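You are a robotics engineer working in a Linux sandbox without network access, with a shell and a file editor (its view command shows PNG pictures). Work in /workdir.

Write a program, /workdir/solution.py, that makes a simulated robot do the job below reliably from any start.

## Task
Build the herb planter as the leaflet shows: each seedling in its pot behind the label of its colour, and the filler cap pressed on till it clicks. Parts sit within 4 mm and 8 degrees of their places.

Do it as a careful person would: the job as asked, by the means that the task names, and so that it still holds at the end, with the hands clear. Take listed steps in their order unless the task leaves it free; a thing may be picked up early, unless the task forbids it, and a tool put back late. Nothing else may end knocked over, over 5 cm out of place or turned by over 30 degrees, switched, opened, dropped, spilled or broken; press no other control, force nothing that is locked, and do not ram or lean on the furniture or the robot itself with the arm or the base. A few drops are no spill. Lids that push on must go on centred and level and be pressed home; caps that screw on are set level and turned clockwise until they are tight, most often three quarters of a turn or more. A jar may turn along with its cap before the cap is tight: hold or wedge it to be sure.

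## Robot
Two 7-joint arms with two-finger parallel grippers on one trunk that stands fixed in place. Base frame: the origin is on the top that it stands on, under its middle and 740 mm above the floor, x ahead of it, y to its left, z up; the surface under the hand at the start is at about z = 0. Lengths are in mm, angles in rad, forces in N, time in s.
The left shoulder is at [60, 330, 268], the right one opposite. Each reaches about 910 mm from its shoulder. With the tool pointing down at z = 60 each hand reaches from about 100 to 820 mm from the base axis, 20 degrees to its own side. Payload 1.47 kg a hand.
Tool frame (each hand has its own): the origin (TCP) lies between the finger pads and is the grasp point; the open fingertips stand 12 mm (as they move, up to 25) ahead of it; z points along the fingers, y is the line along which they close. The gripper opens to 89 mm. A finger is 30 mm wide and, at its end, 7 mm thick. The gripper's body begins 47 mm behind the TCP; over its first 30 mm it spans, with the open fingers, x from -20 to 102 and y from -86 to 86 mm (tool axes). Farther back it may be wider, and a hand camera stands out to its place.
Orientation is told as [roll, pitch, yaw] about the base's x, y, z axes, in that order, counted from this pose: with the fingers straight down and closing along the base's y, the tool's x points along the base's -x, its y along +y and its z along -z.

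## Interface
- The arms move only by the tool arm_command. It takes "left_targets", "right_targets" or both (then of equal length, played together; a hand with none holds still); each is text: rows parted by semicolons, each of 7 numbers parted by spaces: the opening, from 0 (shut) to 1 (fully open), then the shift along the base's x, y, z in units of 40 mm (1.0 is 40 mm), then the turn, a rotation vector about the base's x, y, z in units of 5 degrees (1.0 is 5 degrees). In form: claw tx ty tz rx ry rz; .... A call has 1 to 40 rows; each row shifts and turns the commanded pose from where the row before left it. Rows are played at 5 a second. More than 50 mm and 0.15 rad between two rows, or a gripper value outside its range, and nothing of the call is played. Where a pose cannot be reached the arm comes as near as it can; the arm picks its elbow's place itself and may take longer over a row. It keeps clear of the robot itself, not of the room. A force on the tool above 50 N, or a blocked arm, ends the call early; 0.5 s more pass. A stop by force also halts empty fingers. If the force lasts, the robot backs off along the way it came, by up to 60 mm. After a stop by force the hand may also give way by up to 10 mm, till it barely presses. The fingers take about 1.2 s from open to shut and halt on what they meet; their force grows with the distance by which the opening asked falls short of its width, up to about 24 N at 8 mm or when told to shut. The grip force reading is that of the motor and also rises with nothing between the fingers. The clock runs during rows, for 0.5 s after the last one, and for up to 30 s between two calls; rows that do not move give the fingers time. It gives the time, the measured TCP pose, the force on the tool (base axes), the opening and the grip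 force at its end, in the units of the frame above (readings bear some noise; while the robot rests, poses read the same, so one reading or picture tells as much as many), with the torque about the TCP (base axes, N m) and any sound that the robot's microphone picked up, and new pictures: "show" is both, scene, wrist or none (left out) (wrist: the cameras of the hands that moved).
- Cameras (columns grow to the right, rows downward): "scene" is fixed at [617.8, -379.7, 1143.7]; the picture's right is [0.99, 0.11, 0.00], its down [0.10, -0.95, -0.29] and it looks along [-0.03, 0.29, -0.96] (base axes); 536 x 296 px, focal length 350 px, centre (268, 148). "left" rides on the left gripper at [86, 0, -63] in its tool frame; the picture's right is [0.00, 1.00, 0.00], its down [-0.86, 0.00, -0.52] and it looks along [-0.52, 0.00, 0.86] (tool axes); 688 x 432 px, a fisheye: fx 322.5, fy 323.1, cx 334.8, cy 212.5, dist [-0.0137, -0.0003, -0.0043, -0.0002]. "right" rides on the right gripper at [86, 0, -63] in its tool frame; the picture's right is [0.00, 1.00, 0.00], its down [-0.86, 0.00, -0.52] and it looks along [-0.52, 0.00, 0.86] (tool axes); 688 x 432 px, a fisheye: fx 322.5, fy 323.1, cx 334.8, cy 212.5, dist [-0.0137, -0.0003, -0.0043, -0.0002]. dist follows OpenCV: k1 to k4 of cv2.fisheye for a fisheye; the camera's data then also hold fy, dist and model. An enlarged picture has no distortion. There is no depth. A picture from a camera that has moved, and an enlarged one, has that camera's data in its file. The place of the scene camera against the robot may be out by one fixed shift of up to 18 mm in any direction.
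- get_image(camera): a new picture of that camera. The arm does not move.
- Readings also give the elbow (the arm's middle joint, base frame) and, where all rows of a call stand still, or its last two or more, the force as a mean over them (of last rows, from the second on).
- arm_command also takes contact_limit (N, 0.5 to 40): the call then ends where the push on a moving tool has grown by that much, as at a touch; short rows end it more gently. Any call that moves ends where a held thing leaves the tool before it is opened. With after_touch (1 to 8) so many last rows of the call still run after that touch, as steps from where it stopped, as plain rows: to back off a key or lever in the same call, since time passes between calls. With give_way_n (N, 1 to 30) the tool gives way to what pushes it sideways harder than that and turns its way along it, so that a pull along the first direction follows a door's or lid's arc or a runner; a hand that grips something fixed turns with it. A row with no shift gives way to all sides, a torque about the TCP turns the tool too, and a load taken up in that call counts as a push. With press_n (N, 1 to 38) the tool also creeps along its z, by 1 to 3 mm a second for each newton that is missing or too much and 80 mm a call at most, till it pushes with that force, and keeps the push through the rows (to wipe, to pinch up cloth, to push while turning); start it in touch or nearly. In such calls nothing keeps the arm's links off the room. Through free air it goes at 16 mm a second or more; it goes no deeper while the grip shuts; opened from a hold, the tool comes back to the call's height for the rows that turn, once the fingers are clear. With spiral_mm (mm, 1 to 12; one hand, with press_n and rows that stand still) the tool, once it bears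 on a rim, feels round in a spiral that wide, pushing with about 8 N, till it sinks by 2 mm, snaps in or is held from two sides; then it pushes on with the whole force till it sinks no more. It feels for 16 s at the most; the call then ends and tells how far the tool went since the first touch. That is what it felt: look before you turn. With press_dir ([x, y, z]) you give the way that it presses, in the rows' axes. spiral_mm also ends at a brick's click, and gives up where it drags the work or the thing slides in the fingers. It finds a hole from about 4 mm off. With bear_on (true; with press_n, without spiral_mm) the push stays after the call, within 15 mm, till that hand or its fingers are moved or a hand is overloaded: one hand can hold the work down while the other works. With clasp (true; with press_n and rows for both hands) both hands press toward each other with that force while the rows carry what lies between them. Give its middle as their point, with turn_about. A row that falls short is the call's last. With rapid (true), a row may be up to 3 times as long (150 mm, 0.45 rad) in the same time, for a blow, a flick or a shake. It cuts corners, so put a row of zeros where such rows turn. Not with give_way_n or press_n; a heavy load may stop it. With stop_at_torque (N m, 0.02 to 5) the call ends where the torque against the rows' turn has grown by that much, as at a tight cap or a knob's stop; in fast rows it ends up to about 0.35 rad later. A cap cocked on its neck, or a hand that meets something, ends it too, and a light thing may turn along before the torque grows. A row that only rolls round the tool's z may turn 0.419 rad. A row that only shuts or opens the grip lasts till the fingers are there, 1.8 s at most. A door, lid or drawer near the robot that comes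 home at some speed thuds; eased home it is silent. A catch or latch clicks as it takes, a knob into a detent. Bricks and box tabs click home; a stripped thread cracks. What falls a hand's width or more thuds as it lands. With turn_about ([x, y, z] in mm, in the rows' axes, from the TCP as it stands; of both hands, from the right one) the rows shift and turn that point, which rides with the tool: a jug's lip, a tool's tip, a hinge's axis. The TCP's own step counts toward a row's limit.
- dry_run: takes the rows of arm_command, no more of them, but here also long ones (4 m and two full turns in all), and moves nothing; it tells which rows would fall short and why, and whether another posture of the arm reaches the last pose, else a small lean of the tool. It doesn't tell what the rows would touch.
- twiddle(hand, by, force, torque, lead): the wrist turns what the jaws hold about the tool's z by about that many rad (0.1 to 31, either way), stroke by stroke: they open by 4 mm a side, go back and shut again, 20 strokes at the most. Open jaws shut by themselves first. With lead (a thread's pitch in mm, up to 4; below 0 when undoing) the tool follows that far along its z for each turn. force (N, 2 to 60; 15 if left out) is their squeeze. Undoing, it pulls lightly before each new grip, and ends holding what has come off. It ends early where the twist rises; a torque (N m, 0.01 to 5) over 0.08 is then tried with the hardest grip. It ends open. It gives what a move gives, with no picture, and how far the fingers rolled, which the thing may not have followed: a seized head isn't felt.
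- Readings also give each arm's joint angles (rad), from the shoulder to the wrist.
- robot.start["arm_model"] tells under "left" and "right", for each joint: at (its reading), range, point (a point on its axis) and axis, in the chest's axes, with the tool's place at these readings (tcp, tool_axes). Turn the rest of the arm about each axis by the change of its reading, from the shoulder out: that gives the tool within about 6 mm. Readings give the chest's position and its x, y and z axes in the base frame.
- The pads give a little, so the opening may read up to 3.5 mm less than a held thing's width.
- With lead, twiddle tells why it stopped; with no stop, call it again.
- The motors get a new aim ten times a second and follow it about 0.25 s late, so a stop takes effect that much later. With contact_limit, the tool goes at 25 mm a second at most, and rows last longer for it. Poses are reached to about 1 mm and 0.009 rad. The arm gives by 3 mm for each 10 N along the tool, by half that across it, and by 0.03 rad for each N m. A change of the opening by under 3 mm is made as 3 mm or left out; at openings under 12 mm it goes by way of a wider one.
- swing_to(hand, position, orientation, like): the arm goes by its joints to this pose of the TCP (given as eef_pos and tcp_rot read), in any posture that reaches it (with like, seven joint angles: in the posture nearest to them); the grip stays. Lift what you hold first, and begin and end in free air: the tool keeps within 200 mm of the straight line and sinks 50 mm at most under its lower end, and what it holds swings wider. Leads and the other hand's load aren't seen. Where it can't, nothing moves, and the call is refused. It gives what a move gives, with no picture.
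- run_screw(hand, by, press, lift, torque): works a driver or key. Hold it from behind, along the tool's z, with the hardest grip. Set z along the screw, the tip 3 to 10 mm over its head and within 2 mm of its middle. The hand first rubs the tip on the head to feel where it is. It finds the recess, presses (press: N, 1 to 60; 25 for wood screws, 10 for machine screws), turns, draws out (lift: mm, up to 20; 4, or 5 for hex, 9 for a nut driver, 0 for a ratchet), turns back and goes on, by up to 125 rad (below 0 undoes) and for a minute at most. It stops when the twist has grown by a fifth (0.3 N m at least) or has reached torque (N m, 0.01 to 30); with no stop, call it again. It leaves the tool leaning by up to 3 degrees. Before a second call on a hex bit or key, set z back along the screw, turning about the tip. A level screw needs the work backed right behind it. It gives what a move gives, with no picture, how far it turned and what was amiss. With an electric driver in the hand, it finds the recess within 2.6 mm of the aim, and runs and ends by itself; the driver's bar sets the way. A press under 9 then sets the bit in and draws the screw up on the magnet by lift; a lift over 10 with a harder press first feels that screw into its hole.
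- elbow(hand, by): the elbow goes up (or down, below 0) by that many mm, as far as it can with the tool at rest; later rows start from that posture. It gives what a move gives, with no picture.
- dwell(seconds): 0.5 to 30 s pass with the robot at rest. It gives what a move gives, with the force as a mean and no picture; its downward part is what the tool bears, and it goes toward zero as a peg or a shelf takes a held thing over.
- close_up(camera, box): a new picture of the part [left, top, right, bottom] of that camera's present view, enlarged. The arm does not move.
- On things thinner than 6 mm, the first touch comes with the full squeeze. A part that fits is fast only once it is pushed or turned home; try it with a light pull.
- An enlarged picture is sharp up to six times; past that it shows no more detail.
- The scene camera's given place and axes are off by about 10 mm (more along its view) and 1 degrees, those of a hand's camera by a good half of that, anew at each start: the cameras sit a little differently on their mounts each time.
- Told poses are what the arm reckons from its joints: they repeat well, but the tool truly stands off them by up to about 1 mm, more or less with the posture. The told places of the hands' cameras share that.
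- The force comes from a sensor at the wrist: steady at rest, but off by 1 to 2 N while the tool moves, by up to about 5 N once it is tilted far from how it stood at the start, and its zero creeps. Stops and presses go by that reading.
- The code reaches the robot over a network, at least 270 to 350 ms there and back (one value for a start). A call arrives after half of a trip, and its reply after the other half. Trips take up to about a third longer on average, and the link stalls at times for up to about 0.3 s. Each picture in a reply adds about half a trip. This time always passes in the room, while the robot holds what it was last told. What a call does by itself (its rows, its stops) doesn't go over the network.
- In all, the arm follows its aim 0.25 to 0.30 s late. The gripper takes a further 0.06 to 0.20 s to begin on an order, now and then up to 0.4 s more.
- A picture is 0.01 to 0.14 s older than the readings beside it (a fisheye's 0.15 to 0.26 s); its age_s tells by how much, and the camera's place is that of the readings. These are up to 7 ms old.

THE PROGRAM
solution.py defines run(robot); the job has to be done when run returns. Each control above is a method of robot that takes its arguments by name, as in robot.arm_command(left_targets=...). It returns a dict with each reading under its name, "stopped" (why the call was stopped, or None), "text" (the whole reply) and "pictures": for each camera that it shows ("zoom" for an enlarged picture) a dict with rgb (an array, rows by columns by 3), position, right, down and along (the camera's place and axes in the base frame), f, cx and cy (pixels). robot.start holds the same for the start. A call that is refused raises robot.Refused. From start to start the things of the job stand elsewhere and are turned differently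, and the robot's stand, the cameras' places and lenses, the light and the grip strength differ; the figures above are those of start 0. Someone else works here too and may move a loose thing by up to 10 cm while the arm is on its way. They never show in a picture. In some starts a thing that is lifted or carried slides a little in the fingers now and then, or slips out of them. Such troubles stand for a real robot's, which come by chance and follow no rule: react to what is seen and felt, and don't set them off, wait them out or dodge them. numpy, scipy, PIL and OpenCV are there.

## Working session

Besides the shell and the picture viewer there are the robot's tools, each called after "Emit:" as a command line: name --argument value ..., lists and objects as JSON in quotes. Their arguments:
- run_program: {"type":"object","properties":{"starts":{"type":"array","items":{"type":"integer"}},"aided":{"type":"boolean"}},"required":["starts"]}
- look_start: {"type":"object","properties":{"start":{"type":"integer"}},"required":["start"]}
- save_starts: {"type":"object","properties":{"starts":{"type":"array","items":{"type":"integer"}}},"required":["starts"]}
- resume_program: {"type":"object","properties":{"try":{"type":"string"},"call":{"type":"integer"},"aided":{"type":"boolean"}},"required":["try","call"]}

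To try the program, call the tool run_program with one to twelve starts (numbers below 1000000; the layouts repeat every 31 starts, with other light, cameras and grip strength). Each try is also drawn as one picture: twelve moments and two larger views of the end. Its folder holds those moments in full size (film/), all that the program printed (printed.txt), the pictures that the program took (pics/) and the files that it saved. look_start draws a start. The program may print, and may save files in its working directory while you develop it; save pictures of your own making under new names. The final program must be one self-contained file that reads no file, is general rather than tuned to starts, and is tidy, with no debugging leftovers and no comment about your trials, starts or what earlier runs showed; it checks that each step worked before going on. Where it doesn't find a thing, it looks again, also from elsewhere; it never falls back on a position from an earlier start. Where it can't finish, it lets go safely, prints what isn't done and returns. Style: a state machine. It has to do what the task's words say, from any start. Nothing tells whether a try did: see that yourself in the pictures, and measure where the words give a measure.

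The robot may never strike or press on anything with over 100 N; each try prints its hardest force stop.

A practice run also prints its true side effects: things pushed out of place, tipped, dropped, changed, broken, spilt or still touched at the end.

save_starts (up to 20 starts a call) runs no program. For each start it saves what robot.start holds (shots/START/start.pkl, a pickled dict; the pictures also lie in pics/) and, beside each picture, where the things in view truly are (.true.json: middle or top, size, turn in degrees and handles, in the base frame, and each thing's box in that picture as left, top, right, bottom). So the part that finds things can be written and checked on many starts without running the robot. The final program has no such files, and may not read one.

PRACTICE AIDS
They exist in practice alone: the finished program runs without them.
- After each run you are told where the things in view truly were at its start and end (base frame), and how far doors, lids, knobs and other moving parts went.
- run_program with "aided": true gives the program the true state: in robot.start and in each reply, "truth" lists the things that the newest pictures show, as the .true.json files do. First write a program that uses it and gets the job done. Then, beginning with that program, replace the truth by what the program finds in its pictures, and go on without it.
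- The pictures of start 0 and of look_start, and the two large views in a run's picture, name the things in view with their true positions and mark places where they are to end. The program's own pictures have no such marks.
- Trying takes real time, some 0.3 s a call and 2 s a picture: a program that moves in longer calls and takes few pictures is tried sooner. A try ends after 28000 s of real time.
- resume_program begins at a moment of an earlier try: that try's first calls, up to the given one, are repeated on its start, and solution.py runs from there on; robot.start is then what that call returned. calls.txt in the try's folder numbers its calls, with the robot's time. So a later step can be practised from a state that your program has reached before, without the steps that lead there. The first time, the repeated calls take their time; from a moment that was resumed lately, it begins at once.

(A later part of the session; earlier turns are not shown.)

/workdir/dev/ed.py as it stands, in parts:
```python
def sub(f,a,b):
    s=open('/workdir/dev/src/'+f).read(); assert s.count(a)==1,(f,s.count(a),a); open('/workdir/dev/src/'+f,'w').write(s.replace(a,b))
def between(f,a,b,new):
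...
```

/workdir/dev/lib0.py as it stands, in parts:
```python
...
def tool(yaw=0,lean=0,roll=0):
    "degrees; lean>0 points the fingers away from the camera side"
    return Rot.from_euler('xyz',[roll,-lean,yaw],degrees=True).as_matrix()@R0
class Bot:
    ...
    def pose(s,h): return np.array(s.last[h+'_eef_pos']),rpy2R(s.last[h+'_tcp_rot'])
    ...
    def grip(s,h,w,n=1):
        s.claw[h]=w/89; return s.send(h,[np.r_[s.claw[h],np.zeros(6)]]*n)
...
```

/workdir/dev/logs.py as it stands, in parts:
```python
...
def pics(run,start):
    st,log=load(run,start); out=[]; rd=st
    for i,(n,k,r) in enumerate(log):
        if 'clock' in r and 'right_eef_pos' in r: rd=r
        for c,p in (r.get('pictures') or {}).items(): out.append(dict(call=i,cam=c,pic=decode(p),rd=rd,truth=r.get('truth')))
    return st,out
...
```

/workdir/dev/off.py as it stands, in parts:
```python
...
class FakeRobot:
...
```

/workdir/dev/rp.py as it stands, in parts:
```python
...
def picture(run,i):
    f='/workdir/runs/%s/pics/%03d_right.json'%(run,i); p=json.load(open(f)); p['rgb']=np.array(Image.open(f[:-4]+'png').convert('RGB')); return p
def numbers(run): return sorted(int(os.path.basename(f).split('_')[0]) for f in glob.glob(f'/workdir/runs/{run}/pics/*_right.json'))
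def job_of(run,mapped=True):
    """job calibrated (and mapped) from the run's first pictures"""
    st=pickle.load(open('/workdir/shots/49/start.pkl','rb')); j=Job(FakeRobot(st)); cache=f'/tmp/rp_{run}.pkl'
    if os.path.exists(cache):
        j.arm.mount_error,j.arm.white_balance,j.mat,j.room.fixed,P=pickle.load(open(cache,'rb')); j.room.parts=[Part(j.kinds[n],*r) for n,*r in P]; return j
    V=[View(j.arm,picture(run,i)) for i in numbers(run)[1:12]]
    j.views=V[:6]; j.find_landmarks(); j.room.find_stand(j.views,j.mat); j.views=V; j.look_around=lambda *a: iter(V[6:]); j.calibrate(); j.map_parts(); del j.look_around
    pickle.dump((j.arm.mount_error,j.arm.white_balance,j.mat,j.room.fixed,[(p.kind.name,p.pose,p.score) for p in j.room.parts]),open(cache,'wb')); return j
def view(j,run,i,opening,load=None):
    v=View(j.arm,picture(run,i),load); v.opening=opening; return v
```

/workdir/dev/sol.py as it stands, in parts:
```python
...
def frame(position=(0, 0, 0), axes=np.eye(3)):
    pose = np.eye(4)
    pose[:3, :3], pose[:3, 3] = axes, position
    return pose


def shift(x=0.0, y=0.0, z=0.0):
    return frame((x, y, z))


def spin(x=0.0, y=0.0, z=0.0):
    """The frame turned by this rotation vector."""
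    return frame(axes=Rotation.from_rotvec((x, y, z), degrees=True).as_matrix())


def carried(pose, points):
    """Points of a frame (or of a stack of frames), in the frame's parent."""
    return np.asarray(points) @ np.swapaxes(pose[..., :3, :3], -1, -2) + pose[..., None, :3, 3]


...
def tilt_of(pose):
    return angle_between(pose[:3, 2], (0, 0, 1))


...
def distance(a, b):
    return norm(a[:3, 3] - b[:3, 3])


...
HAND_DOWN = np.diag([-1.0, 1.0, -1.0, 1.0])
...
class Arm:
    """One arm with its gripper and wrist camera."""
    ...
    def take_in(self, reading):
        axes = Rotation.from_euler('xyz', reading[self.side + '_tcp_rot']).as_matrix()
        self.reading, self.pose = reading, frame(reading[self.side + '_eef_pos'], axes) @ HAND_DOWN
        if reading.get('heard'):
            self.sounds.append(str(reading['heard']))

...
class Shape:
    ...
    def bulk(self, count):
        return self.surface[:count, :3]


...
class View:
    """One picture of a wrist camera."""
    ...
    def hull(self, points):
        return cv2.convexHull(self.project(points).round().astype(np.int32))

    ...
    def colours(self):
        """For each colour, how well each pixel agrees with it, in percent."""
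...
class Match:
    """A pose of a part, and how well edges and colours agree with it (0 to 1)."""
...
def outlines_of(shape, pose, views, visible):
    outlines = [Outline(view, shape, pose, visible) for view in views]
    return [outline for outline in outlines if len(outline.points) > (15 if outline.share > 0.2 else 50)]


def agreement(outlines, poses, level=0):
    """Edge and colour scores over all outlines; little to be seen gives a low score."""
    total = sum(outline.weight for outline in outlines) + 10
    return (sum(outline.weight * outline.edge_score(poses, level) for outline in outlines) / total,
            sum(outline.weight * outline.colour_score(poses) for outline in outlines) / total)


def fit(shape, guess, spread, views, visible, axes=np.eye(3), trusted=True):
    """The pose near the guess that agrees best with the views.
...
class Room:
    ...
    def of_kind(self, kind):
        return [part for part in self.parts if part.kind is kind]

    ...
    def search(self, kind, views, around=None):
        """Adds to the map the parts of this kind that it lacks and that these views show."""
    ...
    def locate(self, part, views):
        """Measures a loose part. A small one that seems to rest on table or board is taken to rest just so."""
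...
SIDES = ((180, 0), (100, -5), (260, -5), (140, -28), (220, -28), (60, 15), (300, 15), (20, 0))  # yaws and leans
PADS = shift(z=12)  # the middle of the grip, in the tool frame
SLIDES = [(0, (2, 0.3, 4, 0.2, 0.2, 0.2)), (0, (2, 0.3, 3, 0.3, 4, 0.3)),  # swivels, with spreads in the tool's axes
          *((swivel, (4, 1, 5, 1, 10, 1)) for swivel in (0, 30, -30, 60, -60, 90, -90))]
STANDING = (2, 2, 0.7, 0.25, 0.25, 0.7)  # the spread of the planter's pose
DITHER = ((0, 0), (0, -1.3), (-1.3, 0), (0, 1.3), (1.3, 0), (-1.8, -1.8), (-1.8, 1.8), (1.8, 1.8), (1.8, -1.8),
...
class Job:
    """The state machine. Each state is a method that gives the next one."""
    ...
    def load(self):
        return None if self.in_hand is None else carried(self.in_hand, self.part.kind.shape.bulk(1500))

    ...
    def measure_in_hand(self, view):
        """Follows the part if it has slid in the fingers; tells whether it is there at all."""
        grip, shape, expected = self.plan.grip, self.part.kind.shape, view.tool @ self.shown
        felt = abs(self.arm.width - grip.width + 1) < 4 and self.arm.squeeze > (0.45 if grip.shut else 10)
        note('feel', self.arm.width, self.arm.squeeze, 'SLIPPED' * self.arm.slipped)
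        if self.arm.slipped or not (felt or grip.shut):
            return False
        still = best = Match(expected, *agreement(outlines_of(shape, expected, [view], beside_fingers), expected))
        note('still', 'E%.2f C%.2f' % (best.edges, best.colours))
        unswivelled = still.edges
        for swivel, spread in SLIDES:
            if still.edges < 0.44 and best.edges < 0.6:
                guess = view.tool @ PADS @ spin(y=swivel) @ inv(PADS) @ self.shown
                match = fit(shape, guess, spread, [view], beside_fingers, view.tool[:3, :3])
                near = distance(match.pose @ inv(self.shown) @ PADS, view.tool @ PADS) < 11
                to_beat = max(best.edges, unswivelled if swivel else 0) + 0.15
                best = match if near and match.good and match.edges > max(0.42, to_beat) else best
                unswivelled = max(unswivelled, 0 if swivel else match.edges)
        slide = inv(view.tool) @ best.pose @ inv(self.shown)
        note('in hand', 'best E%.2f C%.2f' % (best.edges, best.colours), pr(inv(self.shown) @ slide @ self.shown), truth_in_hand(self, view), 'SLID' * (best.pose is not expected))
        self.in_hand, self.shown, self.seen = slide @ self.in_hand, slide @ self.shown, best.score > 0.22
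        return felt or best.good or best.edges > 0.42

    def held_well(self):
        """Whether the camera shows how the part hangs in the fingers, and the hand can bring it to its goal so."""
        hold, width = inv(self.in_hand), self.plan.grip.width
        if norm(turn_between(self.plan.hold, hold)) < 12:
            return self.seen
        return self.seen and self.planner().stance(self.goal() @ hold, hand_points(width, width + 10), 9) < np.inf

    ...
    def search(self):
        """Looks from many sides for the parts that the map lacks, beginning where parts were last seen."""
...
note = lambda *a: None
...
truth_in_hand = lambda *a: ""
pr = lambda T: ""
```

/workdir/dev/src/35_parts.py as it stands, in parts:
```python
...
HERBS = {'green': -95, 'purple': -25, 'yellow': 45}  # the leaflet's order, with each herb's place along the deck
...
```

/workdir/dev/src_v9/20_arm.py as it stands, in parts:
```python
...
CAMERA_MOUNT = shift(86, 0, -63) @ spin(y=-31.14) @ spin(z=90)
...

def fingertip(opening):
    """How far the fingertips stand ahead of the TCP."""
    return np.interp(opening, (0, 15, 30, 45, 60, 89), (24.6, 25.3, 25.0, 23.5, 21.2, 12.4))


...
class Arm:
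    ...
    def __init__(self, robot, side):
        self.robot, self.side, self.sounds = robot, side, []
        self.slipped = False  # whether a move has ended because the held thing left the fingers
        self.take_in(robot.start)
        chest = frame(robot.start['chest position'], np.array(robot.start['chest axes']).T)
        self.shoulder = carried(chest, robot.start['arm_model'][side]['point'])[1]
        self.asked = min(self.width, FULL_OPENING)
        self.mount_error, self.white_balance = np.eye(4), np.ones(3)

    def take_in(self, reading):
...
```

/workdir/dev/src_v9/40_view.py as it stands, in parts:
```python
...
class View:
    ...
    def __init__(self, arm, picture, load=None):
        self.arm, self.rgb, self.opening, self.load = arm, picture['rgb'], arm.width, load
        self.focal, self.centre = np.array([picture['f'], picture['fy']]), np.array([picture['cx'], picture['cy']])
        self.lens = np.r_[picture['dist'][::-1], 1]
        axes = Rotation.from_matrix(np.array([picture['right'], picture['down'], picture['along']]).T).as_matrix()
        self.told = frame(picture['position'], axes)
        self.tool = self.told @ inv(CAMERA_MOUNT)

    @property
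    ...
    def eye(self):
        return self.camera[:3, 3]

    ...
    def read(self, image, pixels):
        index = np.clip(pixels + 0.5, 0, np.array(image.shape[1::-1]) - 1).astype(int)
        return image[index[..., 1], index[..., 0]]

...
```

```bash
cd /workdir/dev; cat > t77.py <<'EOF'
from rp import *
seen=set()
for d in sorted(glob.glob('/workdir/runs/0[23][0-9]_start*/log.pkl'),reverse=True):
    run,start=map(int,re.search(r'(\d+)_start(\d+)',d).groups())
    if start in seen: continue
    try: st,P=pics(run,start)
    except Exception as e: continue
    P=[p for p in P if p['cam']=='right']
    if len(P)<40 or 'arm_model' not in st: continue
    seen.add(start); a=Arm(FakeRobot(st),'right'); D=[]
    for p in P:
        a.take_in(p['rd']); T=inv(a.pose)@View(a,p['pic']).tool
        D.append(np.r_[T[:3,3],Rotation.from_matrix(T[:3,:3]).as_rotvec(degrees=True)])
    D=np.array(D); print(run,start,len(D),'first',D[0,:3].round(1),'first11',D[1:12,:3].mean(0).round(1),'mean',D.mean(0).round(2),'sd',D.std(0).round(2))
    if len(seen)>=16: break
EOF
python3 t77.py; grep -n "CAMERA_MOUNT" src/*.py
```

```text
39 66 129 first [ 0.6  0.1 -0. ] first11 [ 0.2  0.3 -0.1] mean [ 0.21  0.3  -0.04  0.04 -0.    0.05] sd [0.43 0.37 0.2  0.05 0.06 0.04]
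39 65 145 first [-0.4  0.5 -0.6] first11 [-0.2  0.3 -0. ] mean [-0.21  0.17 -0.08 -0.04  0.01 -0.04] sd [0.35 0.43 0.23 0.05 0.05 0.04]
39 64 129 first [ 0.7 -0.5 -0.1] first11 [ 0.4 -0.3 -0. ] mean [ 0.49 -0.21 -0.06  0.05 -0.01  0.08] sd [0.3  0.34 0.22 0.08 0.06 0.04]
39 60 132 first [ 0.3 -0.4  0. ] first11 [ 0.2 -0.4  0.2] mean [ 0.42 -0.27  0.08 -0.04  0.06 -0.  ] sd [0.42 0.3  0.23 0.08 0.05 0.05]
39 56 140 first [ 0.9 -0.2 -0.1] first11 [0.5 0.1 0.1] mean [ 0.46  0.28  0.01  0.01  0.03 -0.07] sd [0.33 0.43 0.23 0.07 0.05 0.04]
39 55 132 first [ 0.2 -0.7  0. ] first11 [ 0.1 -0.5  0. ] mean [ 0.49 -0.45  0.11  0.04  0.05  0.04] sd [0.5  0.34 0.25 0.05 0.07 0.04]
32 42 216 first [-0.3 -0.3 -0.4] first11 [-0.2 -0.1 -0.1] mean [-0.03 -0.25 -0.04 -0.   -0.01  0.  ] sd [0.27 0.42 0.24 0.07 0.04 0.04]
28 25 184 first [-0.2  0.4 -0.3] first11 [ 0.   0.2 -0.1] mean [-0.01  0.06 -0.   -0.02  0.04 -0.05] sd [0.3  0.35 0.25 0.07 0.06 0.04]
27 30 137 first [ 0.2  0.4 -0. ] first11 [ 0.3  0.3 -0. ] mean [ 0.08  0.32 -0.08  0.01 -0.01 -0.02] sd [0.36 0.26 0.23 0.05 0.04 0.04]
27 29 133 first [-0.1 -0.  -0.4] first11 [-0.1  0.1 -0.1] mean [-0.09 -0.1  -0.12 -0.03 -0.03 -0.  ] sd [0.23 0.35 0.2  0.05 0.05 0.04]
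27 28 140 first [ 0.6  0.6 -0.2] first11 [0.3 0.3 0.1] mean [0.09 0.34 0.02 0.04 0.04 0.03] sd [0.4  0.3  0.27 0.09 0.06 0.04]
27 27 127 first [-0.2 -0.6 -0. ] first11 [ 0.  -0.3 -0.1] mean [ 0.25 -0.33  0.03 -0.    0.02 -0.05] sd [0.35 0.33 0.21 0.04 0.04 0.03]
27 26 136 first [ 0.5  0.5 -0.1] first11 [ 0.3  0.3 -0. ] mean [ 0.03  0.4  -0.05  0.04 -0.02  0.05] sd [0.4  0.33 0.22 0.07 0.05 0.03]
27 21 161 first [-0.3  0.2 -0.7] first11 [-0.2  0.2 -0.1] mean [-0.13  0.01 -0.13  0.05 -0.02 -0.05] sd [0.29 0.38 0.22 0.07 0.05 0.04]
27 20 125 first [ 0.5 -0.5 -0. ] first11 [ 0.5 -0.3  0. ] mean [ 0.61 -0.14  0.06  0.01  0.04  0.01] sd [0.35 0.39 0.22 0.06 0.05 0.04]
26 24 128 first [ 0.2 -0.5 -0.2] first11 [ 0.1 -0.3  0. ] mean [ 0.3  -0.25 -0.02  0.02  0.   -0.04] sd [0.36 0.25 0.22 0.04 0.04 0.03]
src/20_arm.py:7:CAMERA_MOUNT = shift(86, 0, -63) @ spin(y=-31.14) @ spin(z=90)
src/20_arm.py:17:    camera = tool_pose((0, 0, 0), yaw, lean) @ CAMERA_MOUNT
src/40_view.py:19:        self.tool = self.told @ inv(CAMERA_MOUNT)
src/60_plan.py:44:        sight = np.linspace(carried(tool, [(12, 0, 45)])[0], (tool @ CAMERA_MOUNT)[:3, 3], 30)[8:] + (0, 0, 20)
```

```bash
cd /workdir/dev; cat > /tmp/e.py <<'EOF'
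def sub(f,a,b):
    p='/workdir/dev/src/'+f; s=open(p).read(); assert s.count(a)==1,(f,a,s.count(a)); open(p,'w').write(s.replace(a,b))
sub('20_arm.py',"CAMERA_MOUNT = shift(86, 0, -63) @ spin(y=-31.14) @ spin(z=90)\n","CAMERA_MOUNT = shift(86, 0, -63) @ spin(y=-31.14) @ spin(z=90)  # near enough to aim by\n")
sub('20_arm.py','''def fingertip(opening):''','''def camera_pose(picture):
    axes = Rotation.from_matrix(np.array([picture['right'], picture['down'], picture['along']]).T).as_matrix()
    return frame(picture['position'], axes)


def fingertip(opening):''')
sub('20_arm.py',"""        self.mount_error, self.white_balance = np.eye(4), np.ones(3)
""","""        self.mount = inv(self.pose) @ camera_pose(robot.start['pictures'][side])  # the camera's, as it is told
        self.mount_error, self.white_balance = np.eye(4), np.ones(3)
""")
sub('40_view.py',"""        axes = Rotation.from_matrix(np.array([picture['right'], picture['down'], picture['along']]).T).as_matrix()
        self.told = frame(picture['position'], axes)
        self.tool = self.told @ inv(CAMERA_MOUNT)
""","""        self.told = camera_pose(picture)
        self.tool = self.told @ inv(arm.mount)
""")
EOF
python3 /tmp/e.py; ./mk.sh
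python3 - <<'EOF'
import re
p='/workdir/dev/rp.py'; s=open(p).read()
s=s.replace("st=pickle.load(open('/workdir/shots/49/start.pkl','rb')); j=Job(FakeRobot(st));","st=pickle.load(open('/workdir/shots/%d/start.pkl'%(94 if run.endswith('t94') else 49),'rb')); j=Job(FakeRobot(st)); j.arm.mount=j.arm.mount if run.endswith('t94') else CAMERA_MOUNT;")
open(p,'w').write(s)
EOF
cat > t78.py <<'EOF'
from rp import *
runs=[os.path.basename(d) for p in('052','051','043','035') for d in sorted(glob.glob(f'/workdir/runs/{p}_start*'))]
for r in runs[int(sys.argv[1])::2]:
    try: j=job_of(r); print(r,pr(j.arm.mount_error),flush=True)
    except Exception as e: print(r,'ERR',e)
EOF
export OMP_NUM_THREADS=1 OPENBLAS_NUM_THREADS=1; (python3 t78.py 0 > /tmp/o0 2>&1 & python3 t78.py 1 > /tmp/o1 2>&1; wait); cat /tmp/o0 /tmp/o1 | sort
```

```text
035_start55 (1.6 -2.7 -6.8) r(-0.4 0.4 0.3)
035_start56 (-3.2 1.4 1.9) r(-0.4 0.3 0.1)
035_start57 (1.6 2.3 6.5) r(0.1 0.4 0.1)
035_start58 (-0.3 0.5 -2.0) r(-0.3 0.4 -0.3)
035_start59 (0.4 -2.2 9.8) r(-0.2 -0.2 0.2)
035_start60 (1.5 -0.4 8.1) r(0.3 0.5 -0.1)
035_start61 (1.9 -4.6 -3.6) r(0.3 -0.3 0.3)
035_start62 (5.7 1.8 -3.6) r(-0.5 0.3 -0.5)
035_start63 (0.6 -4.1 1.6) r(-0.2 -0.5 0.5)
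043_start67 (-3.3 1.7 -6.9) r(-0.4 0.3 0.3)
043_start68 (0.9 -1.8 -6.6) r(0.3 -0.2 -0.1)
043_start69 (1.9 -4.8 5.2) r(-1.0 0.7 0.2)
043_start70 (2.5 -2.8 -10.3) r(-0.3 0.4 -0.0)
043_start71 (2.5 -2.1 -6.0) r(-0.4 -0.8 -0.1)
043_start72 (-2.6 1.4 2.1) r(-0.3 0.6 0.1)
043_start73 (2.6 -0.6 4.2) r(-0.6 0.1 0.7)
043_start74 (4.4 0.9 -2.2) r(-0.1 0.1 0.2)
043_start75 (-1.4 2.3 3.2) r(0.0 -0.1 -0.4)
051_start88 (-0.5 0.4 -2.4) r(-0.6 0.1 0.4)
051_start89 (-9.2 -3.4 -5.6) r(-0.0 0.1 0.1)
051_start90 (0.1 -0.5 0.2) r(0.2 1.2 -0.1)
051_start91 (-1.2 -0.1 1.6) r(-0.9 -0.2 -0.1)
051_start92 (2.2 -2.0 -4.1) r(0.4 -0.2 0.1)
051_start93 (1.5 3.1 -15.8) r(-0.1 0.2 -0.3)
052_start94 (-2.7 -1.0 -19.4) r(-0.3 0.1 0.3)
052_start95 (8.3 -2.7 -7.6) r(-0.3 0.3 -0.3)
052_start96 (-0.8 3.1 5.5) r(-0.4 0.3 0.2)
052_start97 (4.5 0.2 0.8) r(0.6 -0.3 0.2)
052_start98 (-0.6 -2.3 0.0) r(-0.5 0.2 -0.6)
052_start99 (-1.2 -3.4 5.4) r(0.3 -0.2 0.4)
```

```bash
cd /workdir/dev; cat > t79.py <<'EOF'
from rp import *
runs=[os.path.basename(d) for p in('052','051','043','035') for d in sorted(glob.glob(f'/workdir/runs/{p}_start*'))]
S=[]
for r in runs:
    j=job_of(r); N=numbers(r)[12:]
    T=[camera_pose(json.load(open('/workdir/runs/%s/pics/%03d_right.json'%(r,i))))@inv(j.arm.mount) for i in N]
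    for c in HERBS:
        k=j.kinds[c+' label']; P=j.room.of_kind(k)
        if not P: continue
        p=P[0]
        idx=[n for n,t in enumerate(T) if norm(t[:2,3]-p.pose[:2,3])<16 and t[2,3]<72]
        if not idx: continue
        n=idx[0]; seq=[n,n+1]
        m=n+2
        while m<len(N) and T[m][1,3]<-270 and (m==n+2 or N[m]-N[m-1]==2): seq.append(m); m+=1
        # pose from the two approach pictures
        vs=[view(j,r,N[q],54) for q in(n-2,n-1)]
        keep=j.room.parts; j.room.parts=[p]; p.pose=j.room.locate(p,vs).pose; j.room.parts=keep
        S.append((r,c,[N[q] for q in seq],p.pose))
        print(r,c,[N[q] for q in seq],'lean',[round(tilt_of(T[q]@HAND_DOWN)) for q in seq],'tilt %.1f'%tilt_of(p.pose))
pickle.dump(S,open('/tmp/labseq.pkl','wb'))
EOF
python3 t79.py > /tmp/o0; awk '{print $1,$2}' /tmp/o0 | wc -l; grep -v "lean \[\([0-9]*\), \1, \1, \1\] tilt 0.[0-9]" /tmp/o0; echo; sed 's/.*lean \[\([0-9]*\),.*/\1/' /tmp/o0 | sort -n | uniq -c
```

```text
85
052_start95 purple [412, 414, 417, 419] lean [30, 30, 30, 33] tilt 0.0
052_start96 purple [376, 378, 381, 383] lean [30, 30, 43, 43] tilt 0.0
052_start97 purple [387, 389, 392, 394, 396] lean [30, 30, 30, 30, 30] tilt 0.0
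052_start98 green [396, 398, 402, 404] lean [10, 10, 11, 11] tilt 0.0
051_start88 green [345, 347, 350, 352] lean [10, 10, 9, 9] tilt 0.0
051_start88 yellow [394, 396, 400, 402] lean [20, 20, 19, 19] tilt 0.0
051_start89 green [339, 341, 344] lean [10, 10, 10] tilt 0.0
043_start71 purple [368, 370, 373, 375] lean [30, 30, 31, 31] tilt 0.0
043_start71 yellow [398, 400, 404, 406] lean [20, 20, 21, 21] tilt 0.0
043_start72 yellow [412, 414, 417] lean [30, 30, 30] tilt 0.0
043_start73 yellow [409, 411, 414] lean [30, 30, 30] tilt 0.0
043_start74 green [343, 345, 348] lean [10, 10, 10] tilt 0.0
043_start74 purple [371, 373, 376, 378] lean [30, 30, 31, 31] tilt 0.0
043_start75 purple [468, 470, 473, 475] lean [30, 30, 31, 31] tilt 0.0
035_start56 green [435, 437, 440, 442] lean [10, 10, 10, 11] tilt 0.0
035_start56 purple [459, 461, 464, 466] lean [30, 30, 30, 31] tilt 0.0
035_start57 purple [345, 347, 350] lean [30, 30, 30] tilt 0.0
035_start58 purple [368, 370, 373] lean [30, 30, 30] tilt 0.0
035_start59 purple [348, 350, 353, 355] lean [30, 30, 30, 32] tilt 0.0
035_start61 yellow [396, 398, 402, 404] lean [30, 30, 31, 30] tilt 0.0
035_start62 purple [375, 377, 380] lean [30, 30, 30] tilt 0.0
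035_start63 purple [354, 356, 359, 361] lean [30, 30, 31, 31] tilt 0.0

     29 10
      8 20
     42 30
      6 45
```

```bash
cd /workdir/dev; cat > t80.py <<'EOF'
from rp import *
S=pickle.load(open('/tmp/labseq.pkl','rb')); out=[]
def covered(view,kind,pose):
    mask=cv2.fillConvexPoly(np.zeros_like(view.clear),view.hull(carried(pose,kind.shape.bulk(1500))),1)
    return float((view.colours[kind.mark]*mask.astype(float)).sum())/100
last=None
for r,c,seq,pose in S[int(sys.argv[1])::2]:
    if r!=last: j=job_of(r); last=r
    k=j.kinds[c+' label']; V=[view(j,r,i,37) for i in seq]; v=V[0]
    m=fit(k.shape,pose,(0.6,0.5,0.5,0.4,0.4,0.4),[v],beside_fingers,v.tool[:3,:3]); true=inv(v.tool)@m.pose
    for err in (0,-13,13):
        shown=PADS@spin(y=err)@inv(PADS)@true
        if err: shown=inv(v.tool)@fit(k.shape,v.tool@shown,(1.5,0.5,1.5,0.4,0.4,0.4),[v],beside_fingers,v.tool[:3,:3]).pose
        for n,w in enumerate(V[1:3]):
            e=w.tool@shown; ol=outlines_of(k.shape,e,[w],beside_fingers); C=[Match(e,*agreement(ol,e),length=sum(o.weight for o in ol))]
            for swivel,spread in SLIDES[:7]:
                C.append(fit(k.shape,w.tool@PADS@spin(y=swivel)@inv(PADS)@shown,spread,[w],beside_fingers,w.tool[:3,:3]))
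            rows=[]
            for q in C:
                d=inv(w.tool@true)@q.pose
                rows.append((q.edges,q.colours,q.length,covered(w,k,q.pose),q.good,distance(q.pose@inv(shown)@PADS,w.tool@PADS),d[1,3],d[2,3],np.degrees(np.arctan2(d[2,1],d[2,2]))))
            out.append((r,c,round(tilt_of(v.tool@HAND_DOWN)),err,n,np.array(rows,float)))
pickle.dump(out,open('/tmp/lab%s.pkl'%sys.argv[1],'wb'))
EOF
export OMP_NUM_THREADS=1 OPENBLAS_NUM_THREADS=1; time (python3 t80.py 0 & python3 t80.py 1; wait)
cat > t81.py <<'EOF'
import pickle,numpy as np
np.set_printoptions(suppress=True,precision=2,linewidth=170)
D=pickle.load(open('/tmp/lab0.pkl','rb'))+pickle.load(open('/tmp/lab1.pkl','rb'))
SW=[0,0,0,30,-30,60,-60]
def r0(R,th=0.44,veto=0):
    best=R[0]; uns=R[0][0]
    for sw,m in zip(SW,R[1:]):
        if R[0][0]<th and best[0]<0.6:
            beat=max(best[0],uns if sw else 0)+0.15
            if m[5]<11 and m[4] and m[0]>max(0.42,beat) and m[3]>=veto*best[3]: best=m
            uns=max(uns,0 if sw else m[0])
    return best
def report(name,rule):
    s=name.ljust(28)
    for err in(0,-13,13):
        for n in(0,1):
            E=np.array([rule(d[5]) for d in D if d[3]==err and d[4]==n])
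            s+=' | %+d/%d >5deg %2d >2.5mm %2d'%(err,n,(abs(E[:,8])>5).sum(),(abs(E[:,6])>2.5).sum())
    print(s)
if __name__=='__main__':
    report('now',r0); report('always',lambda R:r0(R,1))
    for v in(.9,.95,1): report('veto %s'%v,lambda R:r0(R,.44,v)); report('always veto %s'%v,lambda R:r0(R,1,v))
    for n in(0,1):
        X=np.array([d[5][0] for d in D if d[3]==0 and d[4]==n]); print(n,'true still edges',np.percentile(X[:,0],[0,10,50,90]),'col',np.percentile(X[:,1],[0,10,50,90]))
        for e in(-13,13):
            X=np.array([d[5][0] for d in D if d[3]==e and d[4]==n]); print(n,e,'false still edges',np.percentile(X[:,0],[0,10,50,90,100]),'col',np.percentile(X[:,1],[0,10,50,90]))
EOF
python3 t81.py
```

```text
now                          | +0/0 >5deg  0 >2.5mm  0 | +0/1 >5deg  1 >2.5mm  1 | -13/0 >5deg 42 >2.5mm 41 | -13/1 >5deg 47 >2.5mm 44 | +13/0 >5deg 38 >2.5mm 37 | +13/1 >5deg 30 >2.5mm 34
always                       | +0/0 >5deg 17 >2.5mm 17 | +0/1 >5deg  9 >2.5mm  9 | -13/0 >5deg 25 >2.5mm 25 | -13/1 >5deg 35 >2.5mm 32 | +13/0 >5deg 33 >2.5mm 29 | +13/1 >5deg 24 >2.5mm 27
veto 0.9                     | +0/0 >5deg  0 >2.5mm  0 | +0/1 >5deg  0 >2.5mm  0 | -13/0 >5deg 45 >2.5mm 44 | -13/1 >5deg 47 >2.5mm 44 | +13/0 >5deg 37 >2.5mm 37 | +13/1 >5deg 27 >2.5mm 32
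always veto 0.9              | +0/0 >5deg  0 >2.5mm  0 | +0/1 >5deg  0 >2.5mm  0 | -13/0 >5deg 30 >2.5mm 30 | -13/1 >5deg 35 >2.5mm 32 | +13/0 >5deg 25 >2.5mm 25 | +13/1 >5deg 21 >2.5mm 25
veto 0.95                    | +0/0 >5deg  0 >2.5mm  0 | +0/1 >5deg  0 >2.5mm  0 | -13/0 >5deg 46 >2.5mm 44 | -13/1 >5deg 47 >2.5mm 44 | +13/0 >5deg 39 >2.5mm 39 | +13/1 >5deg 27 >2.5mm 32
always veto 0.95             | +0/0 >5deg  0 >2.5mm  0 | +0/1 >5deg  0 >2.5mm  0 | -13/0 >5deg 32 >2.5mm 31 | -13/1 >5deg 34 >2.5mm 31 | +13/0 >5deg 27 >2.5mm 27 | +13/1 >5deg 20 >2.5mm 25
veto 1                       | +0/0 >5deg  0 >2.5mm  0 | +0/1 >5deg  0 >2.5mm  0 | -13/0 >5deg 46 >2.5mm 45 | -13/1 >5deg 48 >2.5mm 45 | +13/0 >5deg 73 >2.5mm 72 | +13/1 >5deg 62 >2.5mm 64
always veto 1                | +0/0 >5deg  0 >2.5mm  0 | +0/1 >5deg  0 >2.5mm  0 | -13/0 >5deg 33 >2.5mm 32 | -13/1 >5deg 36 >2.5mm 33 | +13/0 >5deg 66 >2.5mm 65 | +13/1 >5deg 59 >2.5mm 61
0 true still edges [0.45 0.52 0.61 0.72] col [0.18 0.21 0.7  0.82]
0 -13 false still edges [0.28 0.33 0.43 0.58 0.69] col [0.02 0.15 0.72 0.89]
0 13 false still edges [0.19 0.26 0.37 0.55 0.68] col [0.09 0.22 0.46 0.72]
1 true still edges [0.1  0.34 0.59 0.69] col [0.26 0.44 0.74 0.85]
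1 -13 false still edges [-0.06  0.31  0.41  0.52  0.73] col [0.19 0.35 0.73 0.91]
1 13 false still edges [-0.04  0.25  0.33  0.55  0.67] col [0.22 0.36 0.63 0.75]
real	2m3.090s
user	4m0.624s
sys	0m0.795s
```

```bash
cd /workdir/dev; cat > t82.py <<'EOF'
from t81 import *
report('oracle',lambda R:R[np.argmin(abs(R[:,6])+abs(R[:,8])/2)])
def rule(R,a,b,margin,th=1):
    ok=(R[:,5]<11)&(R[:,4]>0)&(R[:,0]>0.42); ok[0]=True
    merit=R[:,0]*(R[:,2]/R[0,2])**b+a*R[:,3]/max(R[ok,3].max(),1); merit[0]+=margin; merit[~ok]=-9
    return R[np.argmax(merit)] if R[0,0]<th else R[0]
for a in(0,.5,1,2):
    for b in(0,1):
        for margin in(.08,.15): report('a%s b%s m%s'%(a,b,margin),lambda R:rule(R,a,b,margin))
EOF
python3 t82.py
```

```text
oracle                       | +0/0 >5deg  0 >2.5mm  0 | +0/1 >5deg  0 >2.5mm  0 | -13/0 >5deg  7 >2.5mm  5 | -13/1 >5deg  2 >2.5mm  2 | +13/0 >5deg 14 >2.5mm  8 | +13/1 >5deg  7 >2.5mm  3
a0 b0 m0.08                  | +0/0 >5deg 31 >2.5mm 31 | +0/1 >5deg 36 >2.5mm 36 | -13/0 >5deg 27 >2.5mm 27 | -13/1 >5deg 41 >2.5mm 41 | +13/0 >5deg 36 >2.5mm 35 | +13/1 >5deg 37 >2.5mm 35
a0 b0 m0.15                  | +0/0 >5deg 31 >2.5mm 31 | +0/1 >5deg 27 >2.5mm 27 | -13/0 >5deg 29 >2.5mm 29 | -13/1 >5deg 42 >2.5mm 42 | +13/0 >5deg 37 >2.5mm 36 | +13/1 >5deg 39 >2.5mm 39
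a0 b1 m0.08                  | +0/0 >5deg  7 >2.5mm  7 | +0/1 >5deg  1 >2.5mm  1 | -13/0 >5deg 21 >2.5mm 22 | -13/1 >5deg 11 >2.5mm 11 | +13/0 >5deg 26 >2.5mm 25 | +13/1 >5deg 18 >2.5mm 14
a0 b1 m0.15                  | +0/0 >5deg  0 >2.5mm  0 | +0/1 >5deg  0 >2.5mm  0 | -13/0 >5deg 21 >2.5mm 22 | -13/1 >5deg 12 >2.5mm 12 | +13/0 >5deg 28 >2.5mm 27 | +13/1 >5deg 18 >2.5mm 16
a0.5 b0 m0.08                | +0/0 >5deg 19 >2.5mm 19 | +0/1 >5deg  4 >2.5mm  3 | -13/0 >5deg 20 >2.5mm 20 | -13/1 >5deg 11 >2.5mm 10 | +13/0 >5deg 26 >2.5mm 25 | +13/1 >5deg 12 >2.5mm 11
a0.5 b0 m0.15                | +0/0 >5deg  9 >2.5mm  9 | +0/1 >5deg  2 >2.5mm  2 | -13/0 >5deg 22 >2.5mm 22 | -13/1 >5deg 12 >2.5mm 11 | +13/0 >5deg 26 >2.5mm 26 | +13/1 >5deg 14 >2.5mm 14
a0.5 b1 m0.08                | +0/0 >5deg  0 >2.5mm  0 | +0/1 >5deg  2 >2.5mm  0 | -13/0 >5deg  9 >2.5mm  9 | -13/1 >5deg  7 >2.5mm  6 | +13/0 >5deg 15 >2.5mm 15 | +13/1 >5deg 13 >2.5mm 12
a0.5 b1 m0.15                | +0/0 >5deg  0 >2.5mm  0 | +0/1 >5deg  0 >2.5mm  0 | -13/0 >5deg  9 >2.5mm  9 | -13/1 >5deg  7 >2.5mm  6 | +13/0 >5deg 15 >2.5mm 16 | +13/1 >5deg 18 >2.5mm 18
a1 b0 m0.08                  | +0/0 >5deg  9 >2.5mm  9 | +0/1 >5deg  2 >2.5mm  0 | -13/0 >5deg 17 >2.5mm 17 | -13/1 >5deg  4 >2.5mm  3 | +13/0 >5deg 19 >2.5mm 20 | +13/1 >5deg  8 >2.5mm  7
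a1 b0 m0.15                  | +0/0 >5deg  4 >2.5mm  4 | +0/1 >5deg  1 >2.5mm  0 | -13/0 >5deg 18 >2.5mm 18 | -13/1 >5deg  4 >2.5mm  3 | +13/0 >5deg 19 >2.5mm 20 | +13/1 >5deg 10 >2.5mm 10
a1 b1 m0.08                  | +0/0 >5deg  0 >2.5mm  0 | +0/1 >5deg  2 >2.5mm  0 | -13/0 >5deg  9 >2.5mm  9 | -13/1 >5deg  7 >2.5mm  6 | +13/0 >5deg 15 >2.5mm 16 | +13/1 >5deg 11 >2.5mm 10
a1 b1 m0.15                  | +0/0 >5deg  0 >2.5mm  0 | +0/1 >5deg  0 >2.5mm  0 | -13/0 >5deg 11 >2.5mm 11 | -13/1 >5deg  7 >2.5mm  6 | +13/0 >5deg 15 >2.5mm 16 | +13/1 >5deg 16 >2.5mm 16
a2 b0 m0.08                  | +0/0 >5deg  6 >2.5mm  6 | +0/1 >5deg  2 >2.5mm  0 | -13/0 >5deg 18 >2.5mm 15 | -13/1 >5deg  6 >2.5mm  4 | +13/0 >5deg 18 >2.5mm 19 | +13/1 >5deg  8 >2.5mm  8
a2 b0 m0.15                  | +0/0 >5deg  6 >2.5mm  6 | +0/1 >5deg  1 >2.5mm  0 | -13/0 >5deg 19 >2.5mm 16 | -13/1 >5deg  6 >2.5mm  4 | +13/0 >5deg 18 >2.5mm 19 | +13/1 >5deg  8 >2.5mm  8
a2 b1 m0.08                  | +0/0 >5deg  2 >2.5mm  2 | +0/1 >5deg  2 >2.5mm  0 | -13/0 >5deg 19 >2.5mm 15 | -13/1 >5deg  7 >2.5mm  6 | +13/0 >5deg 17 >2.5mm 18 | +13/1 >5deg 12 >2.5mm 11
a2 b1 m0.15                  | +0/0 >5deg  1 >2.5mm  1 | +0/1 >5deg  1 >2.5mm  0 | -13/0 >5deg 20 >2.5mm 17 | -13/1 >5deg  7 >2.5mm  6 | +13/0 >5deg 17 >2.5mm 18 | +13/1 >5deg 15 >2.5mm 14
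```

```bash
cd /workdir/dev; cat > /tmp/e.py <<'EOF'
def sub(f,a,b):
    p='/workdir/dev/src/'+f; s=open(p).read(); assert s.count(a)==1,(f,a,s.count(a)); open(p,'w').write(s.replace(a,b))
def between(f,a,b,new):
    p='/workdir/dev/src/'+f; s=open(p).read(); i=s.index(a); k=s.index(b,i); open(p,'w').write(s[:i]+new+s[k:])
sub('70_job.py','''PADS = shift(z=12)  # the middle of the grip, in the tool frame
SLIDES = [(0, (2, 0.3, 4, 0.2, 0.2, 0.2)), (0, (2, 0.3, 3, 0.3, 4, 0.3)),  # swivels, with spreads in the tool's axes
          *((swivel, (4, 1, 5, 1, 10, 1)) for swivel in (0, 30, -30, 60, -60, 90, -90))]
''','')
between('70_job.py',"        grip, shape, expected = self.plan.grip","    def held_well(self):",'''        grip, kind = self.plan.grip, self.part.kind
        felt = abs(self.arm.width - grip.width + 1) < 4 and self.arm.squeeze > (0.45 if grip.shut else 10)
        note('feel', self.arm.width, self.arm.squeeze, 'SLIPPED' * self.arm.slipped)
        if self.arm.slipped or not (felt or grip.shut):
            return False
        held = Held(kind, view, self.shown)
        best = held.by_outline_and_colour() if kind.name.endswith('label') else held.by_outline()
        slide = inv(view.tool) @ best.pose @ inv(self.shown)
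        note('in hand', 'still E%.2f best E%.2f C%.2f' % (held.still.edges, best.edges, best.colours), pr(inv(self.shown) @ slide @ self.shown), truth_in_hand(self, view), 'SLID' * (best is not held.still))
        self.in_hand, self.shown, self.seen = slide @ self.in_hand, slide @ self.shown, best.score > 0.22
        return felt or best.good or best.edges > 0.42

''')
open('/workdir/dev/src/55_held.py','w').write('''
# ---------------------------------------------------------------------------------------------------- in the hand

PADS = shift(z=12)  # the middle of the grip, in the tool frame
SLIDES = [(0, (2, 0.3, 4, 0.2, 0.2, 0.2)), (0, (2, 0.3, 3, 0.3, 4, 0.3)),  # swivels, with spreads in the tool's axes
          *((swivel, (4, 1, 5, 1, 10, 1)) for swivel in (0, 30, -30, 60, -60, 90, -90))]
SLIGHT_SWIVELS = [(swivel, (2, 0.3, 3, 0.3, 2, 0.3)) for swivel in (7, -7, 14, -14, 21, -21)]


class Held:
    """Finds in a view how a part has slid in the fingers since it last showed at this pose in the tool frame."""

    def __init__(self, kind, view, shown):
        self.kind, self.view, self.shown = kind, view, shown
        outlines = outlines_of(kind.shape, view.tool @ shown, [view], beside_fingers)
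        self.still = Match(view.tool @ shown, *agreement(outlines, view.tool @ shown),
                           length=sum(outline.weight for outline in outlines))

    def slid(self, swivel, spread):
        guess = self.view.tool @ PADS @ spin(y=swivel) @ inv(PADS) @ self.shown
        return fit(self.kind.shape, guess, spread, [self.view], beside_fingers, self.view.tool[:3, :3])

    def likely(self, match):
        near = distance(match.pose @ inv(self.shown) @ PADS, self.view.tool @ PADS) < 11
        return near and match.good and match.edges > 0.42

    def by_outline(self):
        """A slide counts only where the outline has clearly moved, a swivel only where no plain slide does as well."""
        best, unswivelled = self.still, self.still.edges
        for swivel, spread in SLIDES:
            if self.still.edges < 0.44 and best.edges < 0.6:
                match = self.slid(swivel, spread)
                if self.likely(match) and match.edges > max(best.edges, unswivelled if swivel else 0) + 0.15:
                    best = match
                unswivelled = max(unswivelled, 0 if swivel else match.edges)
        return best

    def by_outline_and_colour(self):
        """A thin part's outline fits at many swivels; the true one explains most of its edges and of its colour."""
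        matches = [self.still, *filter(self.likely, (self.slid(*way) for way in SLIDES + SLIGHT_SWIVELS))]
        hulls = [self.view.hull(carried(match.pose, self.kind.shape.bulk(1500))) for match in matches]
        masks = [cv2.fillConvexPoly(np.zeros_like(self.view.clear), hull, 1) > 0 for hull in hulls]
        colours = np.array([self.view.colours[self.kind.mark][mask].sum() for mask in masks], float)
        edges = np.array([match.edges * match.length for match in matches]) / max(self.still.length, LEAST)
        merits = edges + WEIGHT * colours / max(colours.max(), 1)
        return matches[merits.argmax() if merits.max() > merits[0] + MARGIN else 0]
''')
EOF
python3 /tmp/e.py; ./mk.sh; grep -c "" sol.py
grep -H "label.* w \(5.6\|41.3\)" ../runs/0[1-4]*/trace.txt | cut -c9-120 | head -40
cat > t83.py <<'EOF'
from rp import *
S=pickle.load(open('/tmp/labseq.pkl','rb')); out=[]
sol.LEAST,sol.WEIGHT,sol.MARGIN=100,0.7,0.15
last=None
for r,c,seq,pose in S[int(sys.argv[1])::2]:
    if r!=last: j=job_of(r); last=r
    k=j.kinds[c+' label']; V=[view(j,r,i,37) for i in seq]; v=V[0]
    m=fit(k.shape,pose,(0.6,0.5,0.5,0.4,0.4,0.4),[v],beside_fingers,v.tool[:3,:3]); true=inv(v.tool)@m.pose
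    res={}
    for err in (0,-13,13,-35,35):
        start=PADS@spin(y=err)@inv(PADS)@true
        if abs(err)==13: start=inv(v.tool)@fit(k.shape,v.tool@start,(1.5,0.5,1.5,0.4,0.4,0.4),[v],beside_fingers,v.tool[:3,:3]).pose
        for name in('by_outline','by_outline_and_colour'):
            shown=start; row=[]
            for w in V[1:4]:
                shown=inv(w.tool)@getattr(Held(k,w,shown),name)().pose
                d=inv(true)@shown; row.append((d[1,3],d[2,3],np.degrees(np.arctan2(d[2,1],d[2,2]))))
            res[err,name]=np.array(row)
    out.append((r,c,round(tilt_of(v.tool@HAND_DOWN)),res,inv(inv(v.tool)@pose)@true))
pickle.dump(out,open('/tmp/labs%s.pkl'%sys.argv[1],'wb'))
EOF
export OMP_NUM_THREADS=1 OPENBLAS_NUM_THREADS=1; time (python3 t83.py 0 & python3 t83.py 1; wait)
cat > t84.py <<'EOF'
import pickle,numpy as np
np.set_printoptions(suppress=True,precision=1,linewidth=170)
D=pickle.load(open('/tmp/labs0.pkl','rb'))+pickle.load(open('/tmp/labs1.pkl','rb'))
for name in('by_outline','by_outline_and_colour'):
    for err in(0,-13,13,-35,35):
        E=np.array([d[3][err,name][-1] for d in D]); print(name,err,'>5deg',(abs(E[:,2])>5).sum(),'>2.5mm',(abs(E[:,0])>2.5).sum(),'>6mm',(abs(E[:,0])>6).sum(),'z>3',(abs(E[:,1])>3).sum(),'changed',(abs(E).sum(1)>1e-3).sum(),'leans',[d[2] for d,e in zip(D,E) if abs(e[0])>2.5][:14])
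for d in D:
    a,b=d[3][0,'by_outline'][-1],d[3][0,'by_outline_and_colour'][-1]
    if abs(a).sum()+abs(b).sum()>1e-3: print(d[:3],'old',a,'new',b,'held offset',d[4][1:3,3])
EOF
python3 t84.py
```

```text
2100
017_start6/trace.txt:[513  950s p156] detour yellow label [ 654. -106.   13.] cost 2.0 w 41.3 take (653.8 -106.9
022_start7/trace.txt:[669 1390s p3] detour purple label [ 562. -179.    7.] cost 4.2 w 41.3 take (565.0 -182.8 2
022_start7/trace.txt:[689 1430s p8] detour purple label [ 547. -174.    8.] cost 4.5 w 41.3 take (551.8 -176.5 3
022_start7/trace.txt:[721 1497s p15] detour purple label [ 539. -165.    8.] cost 4.2 w 41.3 take (541.3 -168.8 
022_start7/trace.txt:[732 1524s p17] detour purple label [ 543. -164.   14.] cost 6.3 w 41.3 take (543.4 -173.5 
022_start7/trace.txt:[738 1533s p19] detour purple label [ 541. -164.   15.] cost 7.6 w 41.3 take (550.0 -168.2 
022_start7/trace.txt:[758 1574s p24] detour purple label [ 536. -165.    8.] cost 5.2 w 41.3 take (534.2 -172.2 
022_start7/trace.txt:[790 1642s p31] detour purple label [ 534. -164.    8.] cost 6.0 w 41.3 take (540.9 -165.9 
022_start7/trace.txt:[801 1666s p33] detour purple label [ 540. -162.   13.] cost 8.6 w 41.3 take (548.6 -167.1 
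023_start7/trace.txt:[666 1378s p3] detour purple label [ 562. -178.    8.] cost 4.1 w 41.3 take (565.1 -181.1 2
023_start7/trace.txt:[759 1603s p25] detour purple label [ 607. -231.    2.] cost 1.7 w 41.3 take (607.5 -230.9 
by_outline 0 >5deg 1 >2.5mm 1 >6mm 1 z>3 6 changed 12 leans [30]
by_outline -13 >5deg 39 >2.5mm 38 >6mm 29 z>3 10 changed 85 leans [30, 45, 30, 20, 30, 30, 30, 45, 30, 30, 30, 30, 20, 30]
by_outline 13 >5deg 38 >2.5mm 36 >6mm 20 z>3 30 changed 85 leans [30, 30, 30, 30, 30, 45, 30, 30, 10, 30, 30, 30, 30, 30]
by_outline -35 >5deg 60 >2.5mm 58 >6mm 57 z>3 55 changed 85 leans [10, 30, 10, 10, 10, 20, 30, 10, 20, 30, 10, 20, 30, 10]
by_outline 35 >5deg 29 >2.5mm 26 >6mm 24 z>3 35 changed 85 leans [30, 30, 30, 30, 30, 45, 30, 30, 10, 30, 30, 30, 30, 30]
by_outline_and_colour 0 >5deg 3 >2.5mm 5 >6mm 1 z>3 10 changed 36 leans [45, 45, 45, 20, 45]
by_outline_and_colour -13 >5deg 4 >2.5mm 4 >6mm 2 z>3 23 changed 85 leans [45, 45, 45, 30]
by_outline_and_colour 13 >5deg 5 >2.5mm 5 >6mm 2 z>3 22 changed 85 leans [45, 45, 30, 30, 45]
by_outline_and_colour -35 >5deg 7 >2.5mm 8 >6mm 5 z>3 22 changed 85 leans [45, 30, 45, 45, 30, 30, 45, 30]
by_outline_and_colour 35 >5deg 7 >2.5mm 7 >6mm 4 z>3 29 changed 85 leans [45, 45, 45, 45, 30, 30, 30]
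('052_start94', 'green', 10) old [-0. -0. -0.] new [ 0.2  1.4 -1.3] held offset [ 0.2 -0.1]
('052_start94', 'yellow', 45) old [ 0. -0.  0.] new [-3.1 -1.8 -4.8] held offset [0.2 0.2]
('052_start95', 'purple', 30) old [-10.1  -8.9 -15.4] new [ 0.3 -5.3 -2.8] held offset [-0.2 -0.1]
('052_start97', 'green', 10) old [0. 0. 0.] new [-1.   2.7  1.7] held offset [-0.2  0.2]
('052_start97', 'yellow', 30) old [-0.9 -5.4  0.1] new [-1.1 -4.9  2.1] held offset [-0.1 -0.1]
('052_start98', 'purple', 45) old [-0. -0.  0.] new [ -4.1 -11.3  -7. ] held offset [-0.4 -0.1]
('051_start88', 'purple', 30) old [-0.  0. -0.] new [-0.4  0.2 -1.9] held offset [ 0.1 -0.2]
('051_start90', 'purple', 30) old [-1.  -0.3 -0. ] new [-1.9  2.8 -0.7] held offset [ 0.7 -0.3]
('051_start91', 'green', 10) old [-0.2 -3.8 -0.1] new [-0.2 -3.8 -0.1] held offset [-0.3  0. ]
('043_start67', 'purple', 45) old [ 0. -0.  0.] new [ 3.  -5.7  5.5] held offset [ 0.4 -0.2]
('043_start68', 'green', 10) old [-0.  0.  0.] new [-0.   0.7  0.8] held offset [ 0.2 -0.1]
('043_start71', 'purple', 30) old [ 0. -0. -0.] new [-0.3 -2.5 -0. ] held offset [-0.3 -0.1]
('043_start72', 'yellow', 30) old [ 0.7 -3.9 -0.1] new [-0.3 -3.1 -4.7] held offset [-0.2 -0. ]
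('043_start73', 'purple', 30) old [ 0. -0. -0.] new [ 0.3  3.6 -2.2] held offset [ 0.5 -0.2]
('043_start74', 'green', 10) old [-0.  0.  0.] new [-0.6  2.4  2.1] held offset [-0.   0.1]
('035_start55', 'green', 10) old [ 0. -0. -0.] new [-0.4 -0.4 -0.1] held offset [-0.1  0.1]
('035_start59', 'purple', 30) old [-0.3 -2.7 -2. ] new [-0.3 -2.7 -2. ] held offset [ 0.3 -0.2]
('035_start61', 'yellow', 30) old [ 0. -0.  0.] new [ 0.4  0.7 -3.4] held offset [-0.1 -0.2]
('035_start62', 'purple', 30) old [0. 0. 0.] new [ 0.9  0.5 -0.3] held offset [-0.5 -0.3]
('035_start63', 'green', 10) old [ 0. -0. -0.] new [-0.3 -0.4 -0.1] held offset [-0.  -0.3]
('052_start95', 'green', 10) old [-0. -0.  0.] new [ 0.4  1.5 -1.3] held offset [-0.2  0.1]
('052_start96', 'purple', 30) old [ 0.8 -0.3  0.1] new [ 0.4 -2.  -1.5] held offset [-1.  0.]
('052_start97', 'purple', 30) old [ 0.1 -2.4 -0.1] new [-0.6 -4.1 -0.2] held offset [-0.3 -0.3]
('052_start98', 'green', 10) old [ 0. -0.  0.] new [-1.6 -0.2 -2.2] held offset [-0.2 -0.5]
('052_start98', 'yellow', 30) old [ 0.2 -4.2 -0.1] new [-0.5 -3.6 -4. ] held offset [0.3 0.4]
('051_start88', 'yellow', 20) old [ 0. -0.  0.] new [ -8.7  -1.  -22.2] held offset [-0.2  0.3]
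('051_start90', 'green', 10) old [-0.  0. -0.] new [ 0.6  2.1 -1.7] held offset [-0.3  0.3]
('051_start91', 'purple', 30) old [ 0.6 -2.3  0. ] new [-0.5 -3.  -1.9] held offset [ 0.1 -0.2]
('051_start92', 'green', 10) old [ 0.  0. -0.] new [ 0.8  2.5 -1.7] held offset [-0.2  0.1]
('051_start92', 'yellow', 30) old [-0.  0. -0.] new [ 0.8  0.7 -2.5] held offset [0.2 0.1]
('051_start93', 'purple', 45) old [-0. -0.  0.] new [-2.8 -2.3 -3.9] held offset [0. 0.]
('043_start72', 'purple', 45) old [0. 0. 0.] new [-1.1 -2.6 -0. ] held offset [ 0.1 -0.1]
('043_start73', 'yellow', 30) old [-0. -0.  0.] new [ 0.4  0.9 -4. ] held offset [0.1 0.3]
('043_start74', 'purple', 30) old [ 0.2 -2.2 -0.2] new [ 0.1 -2.  -0.6] held offset [-0.8 -0.3]
('035_start59', 'green', 10) old [ 0.3 -4.6  0.2] new [-0.5 -2.4  1.8] held offset [0.  0.1]
('035_start63', 'purple', 30) old [-0. -0. -0.] new [ 0.4 -4.2  2.6] held offset [ 0.2 -0.1]
real	8m17.536s
user	16m26.080s
sys	0m0.907s
```

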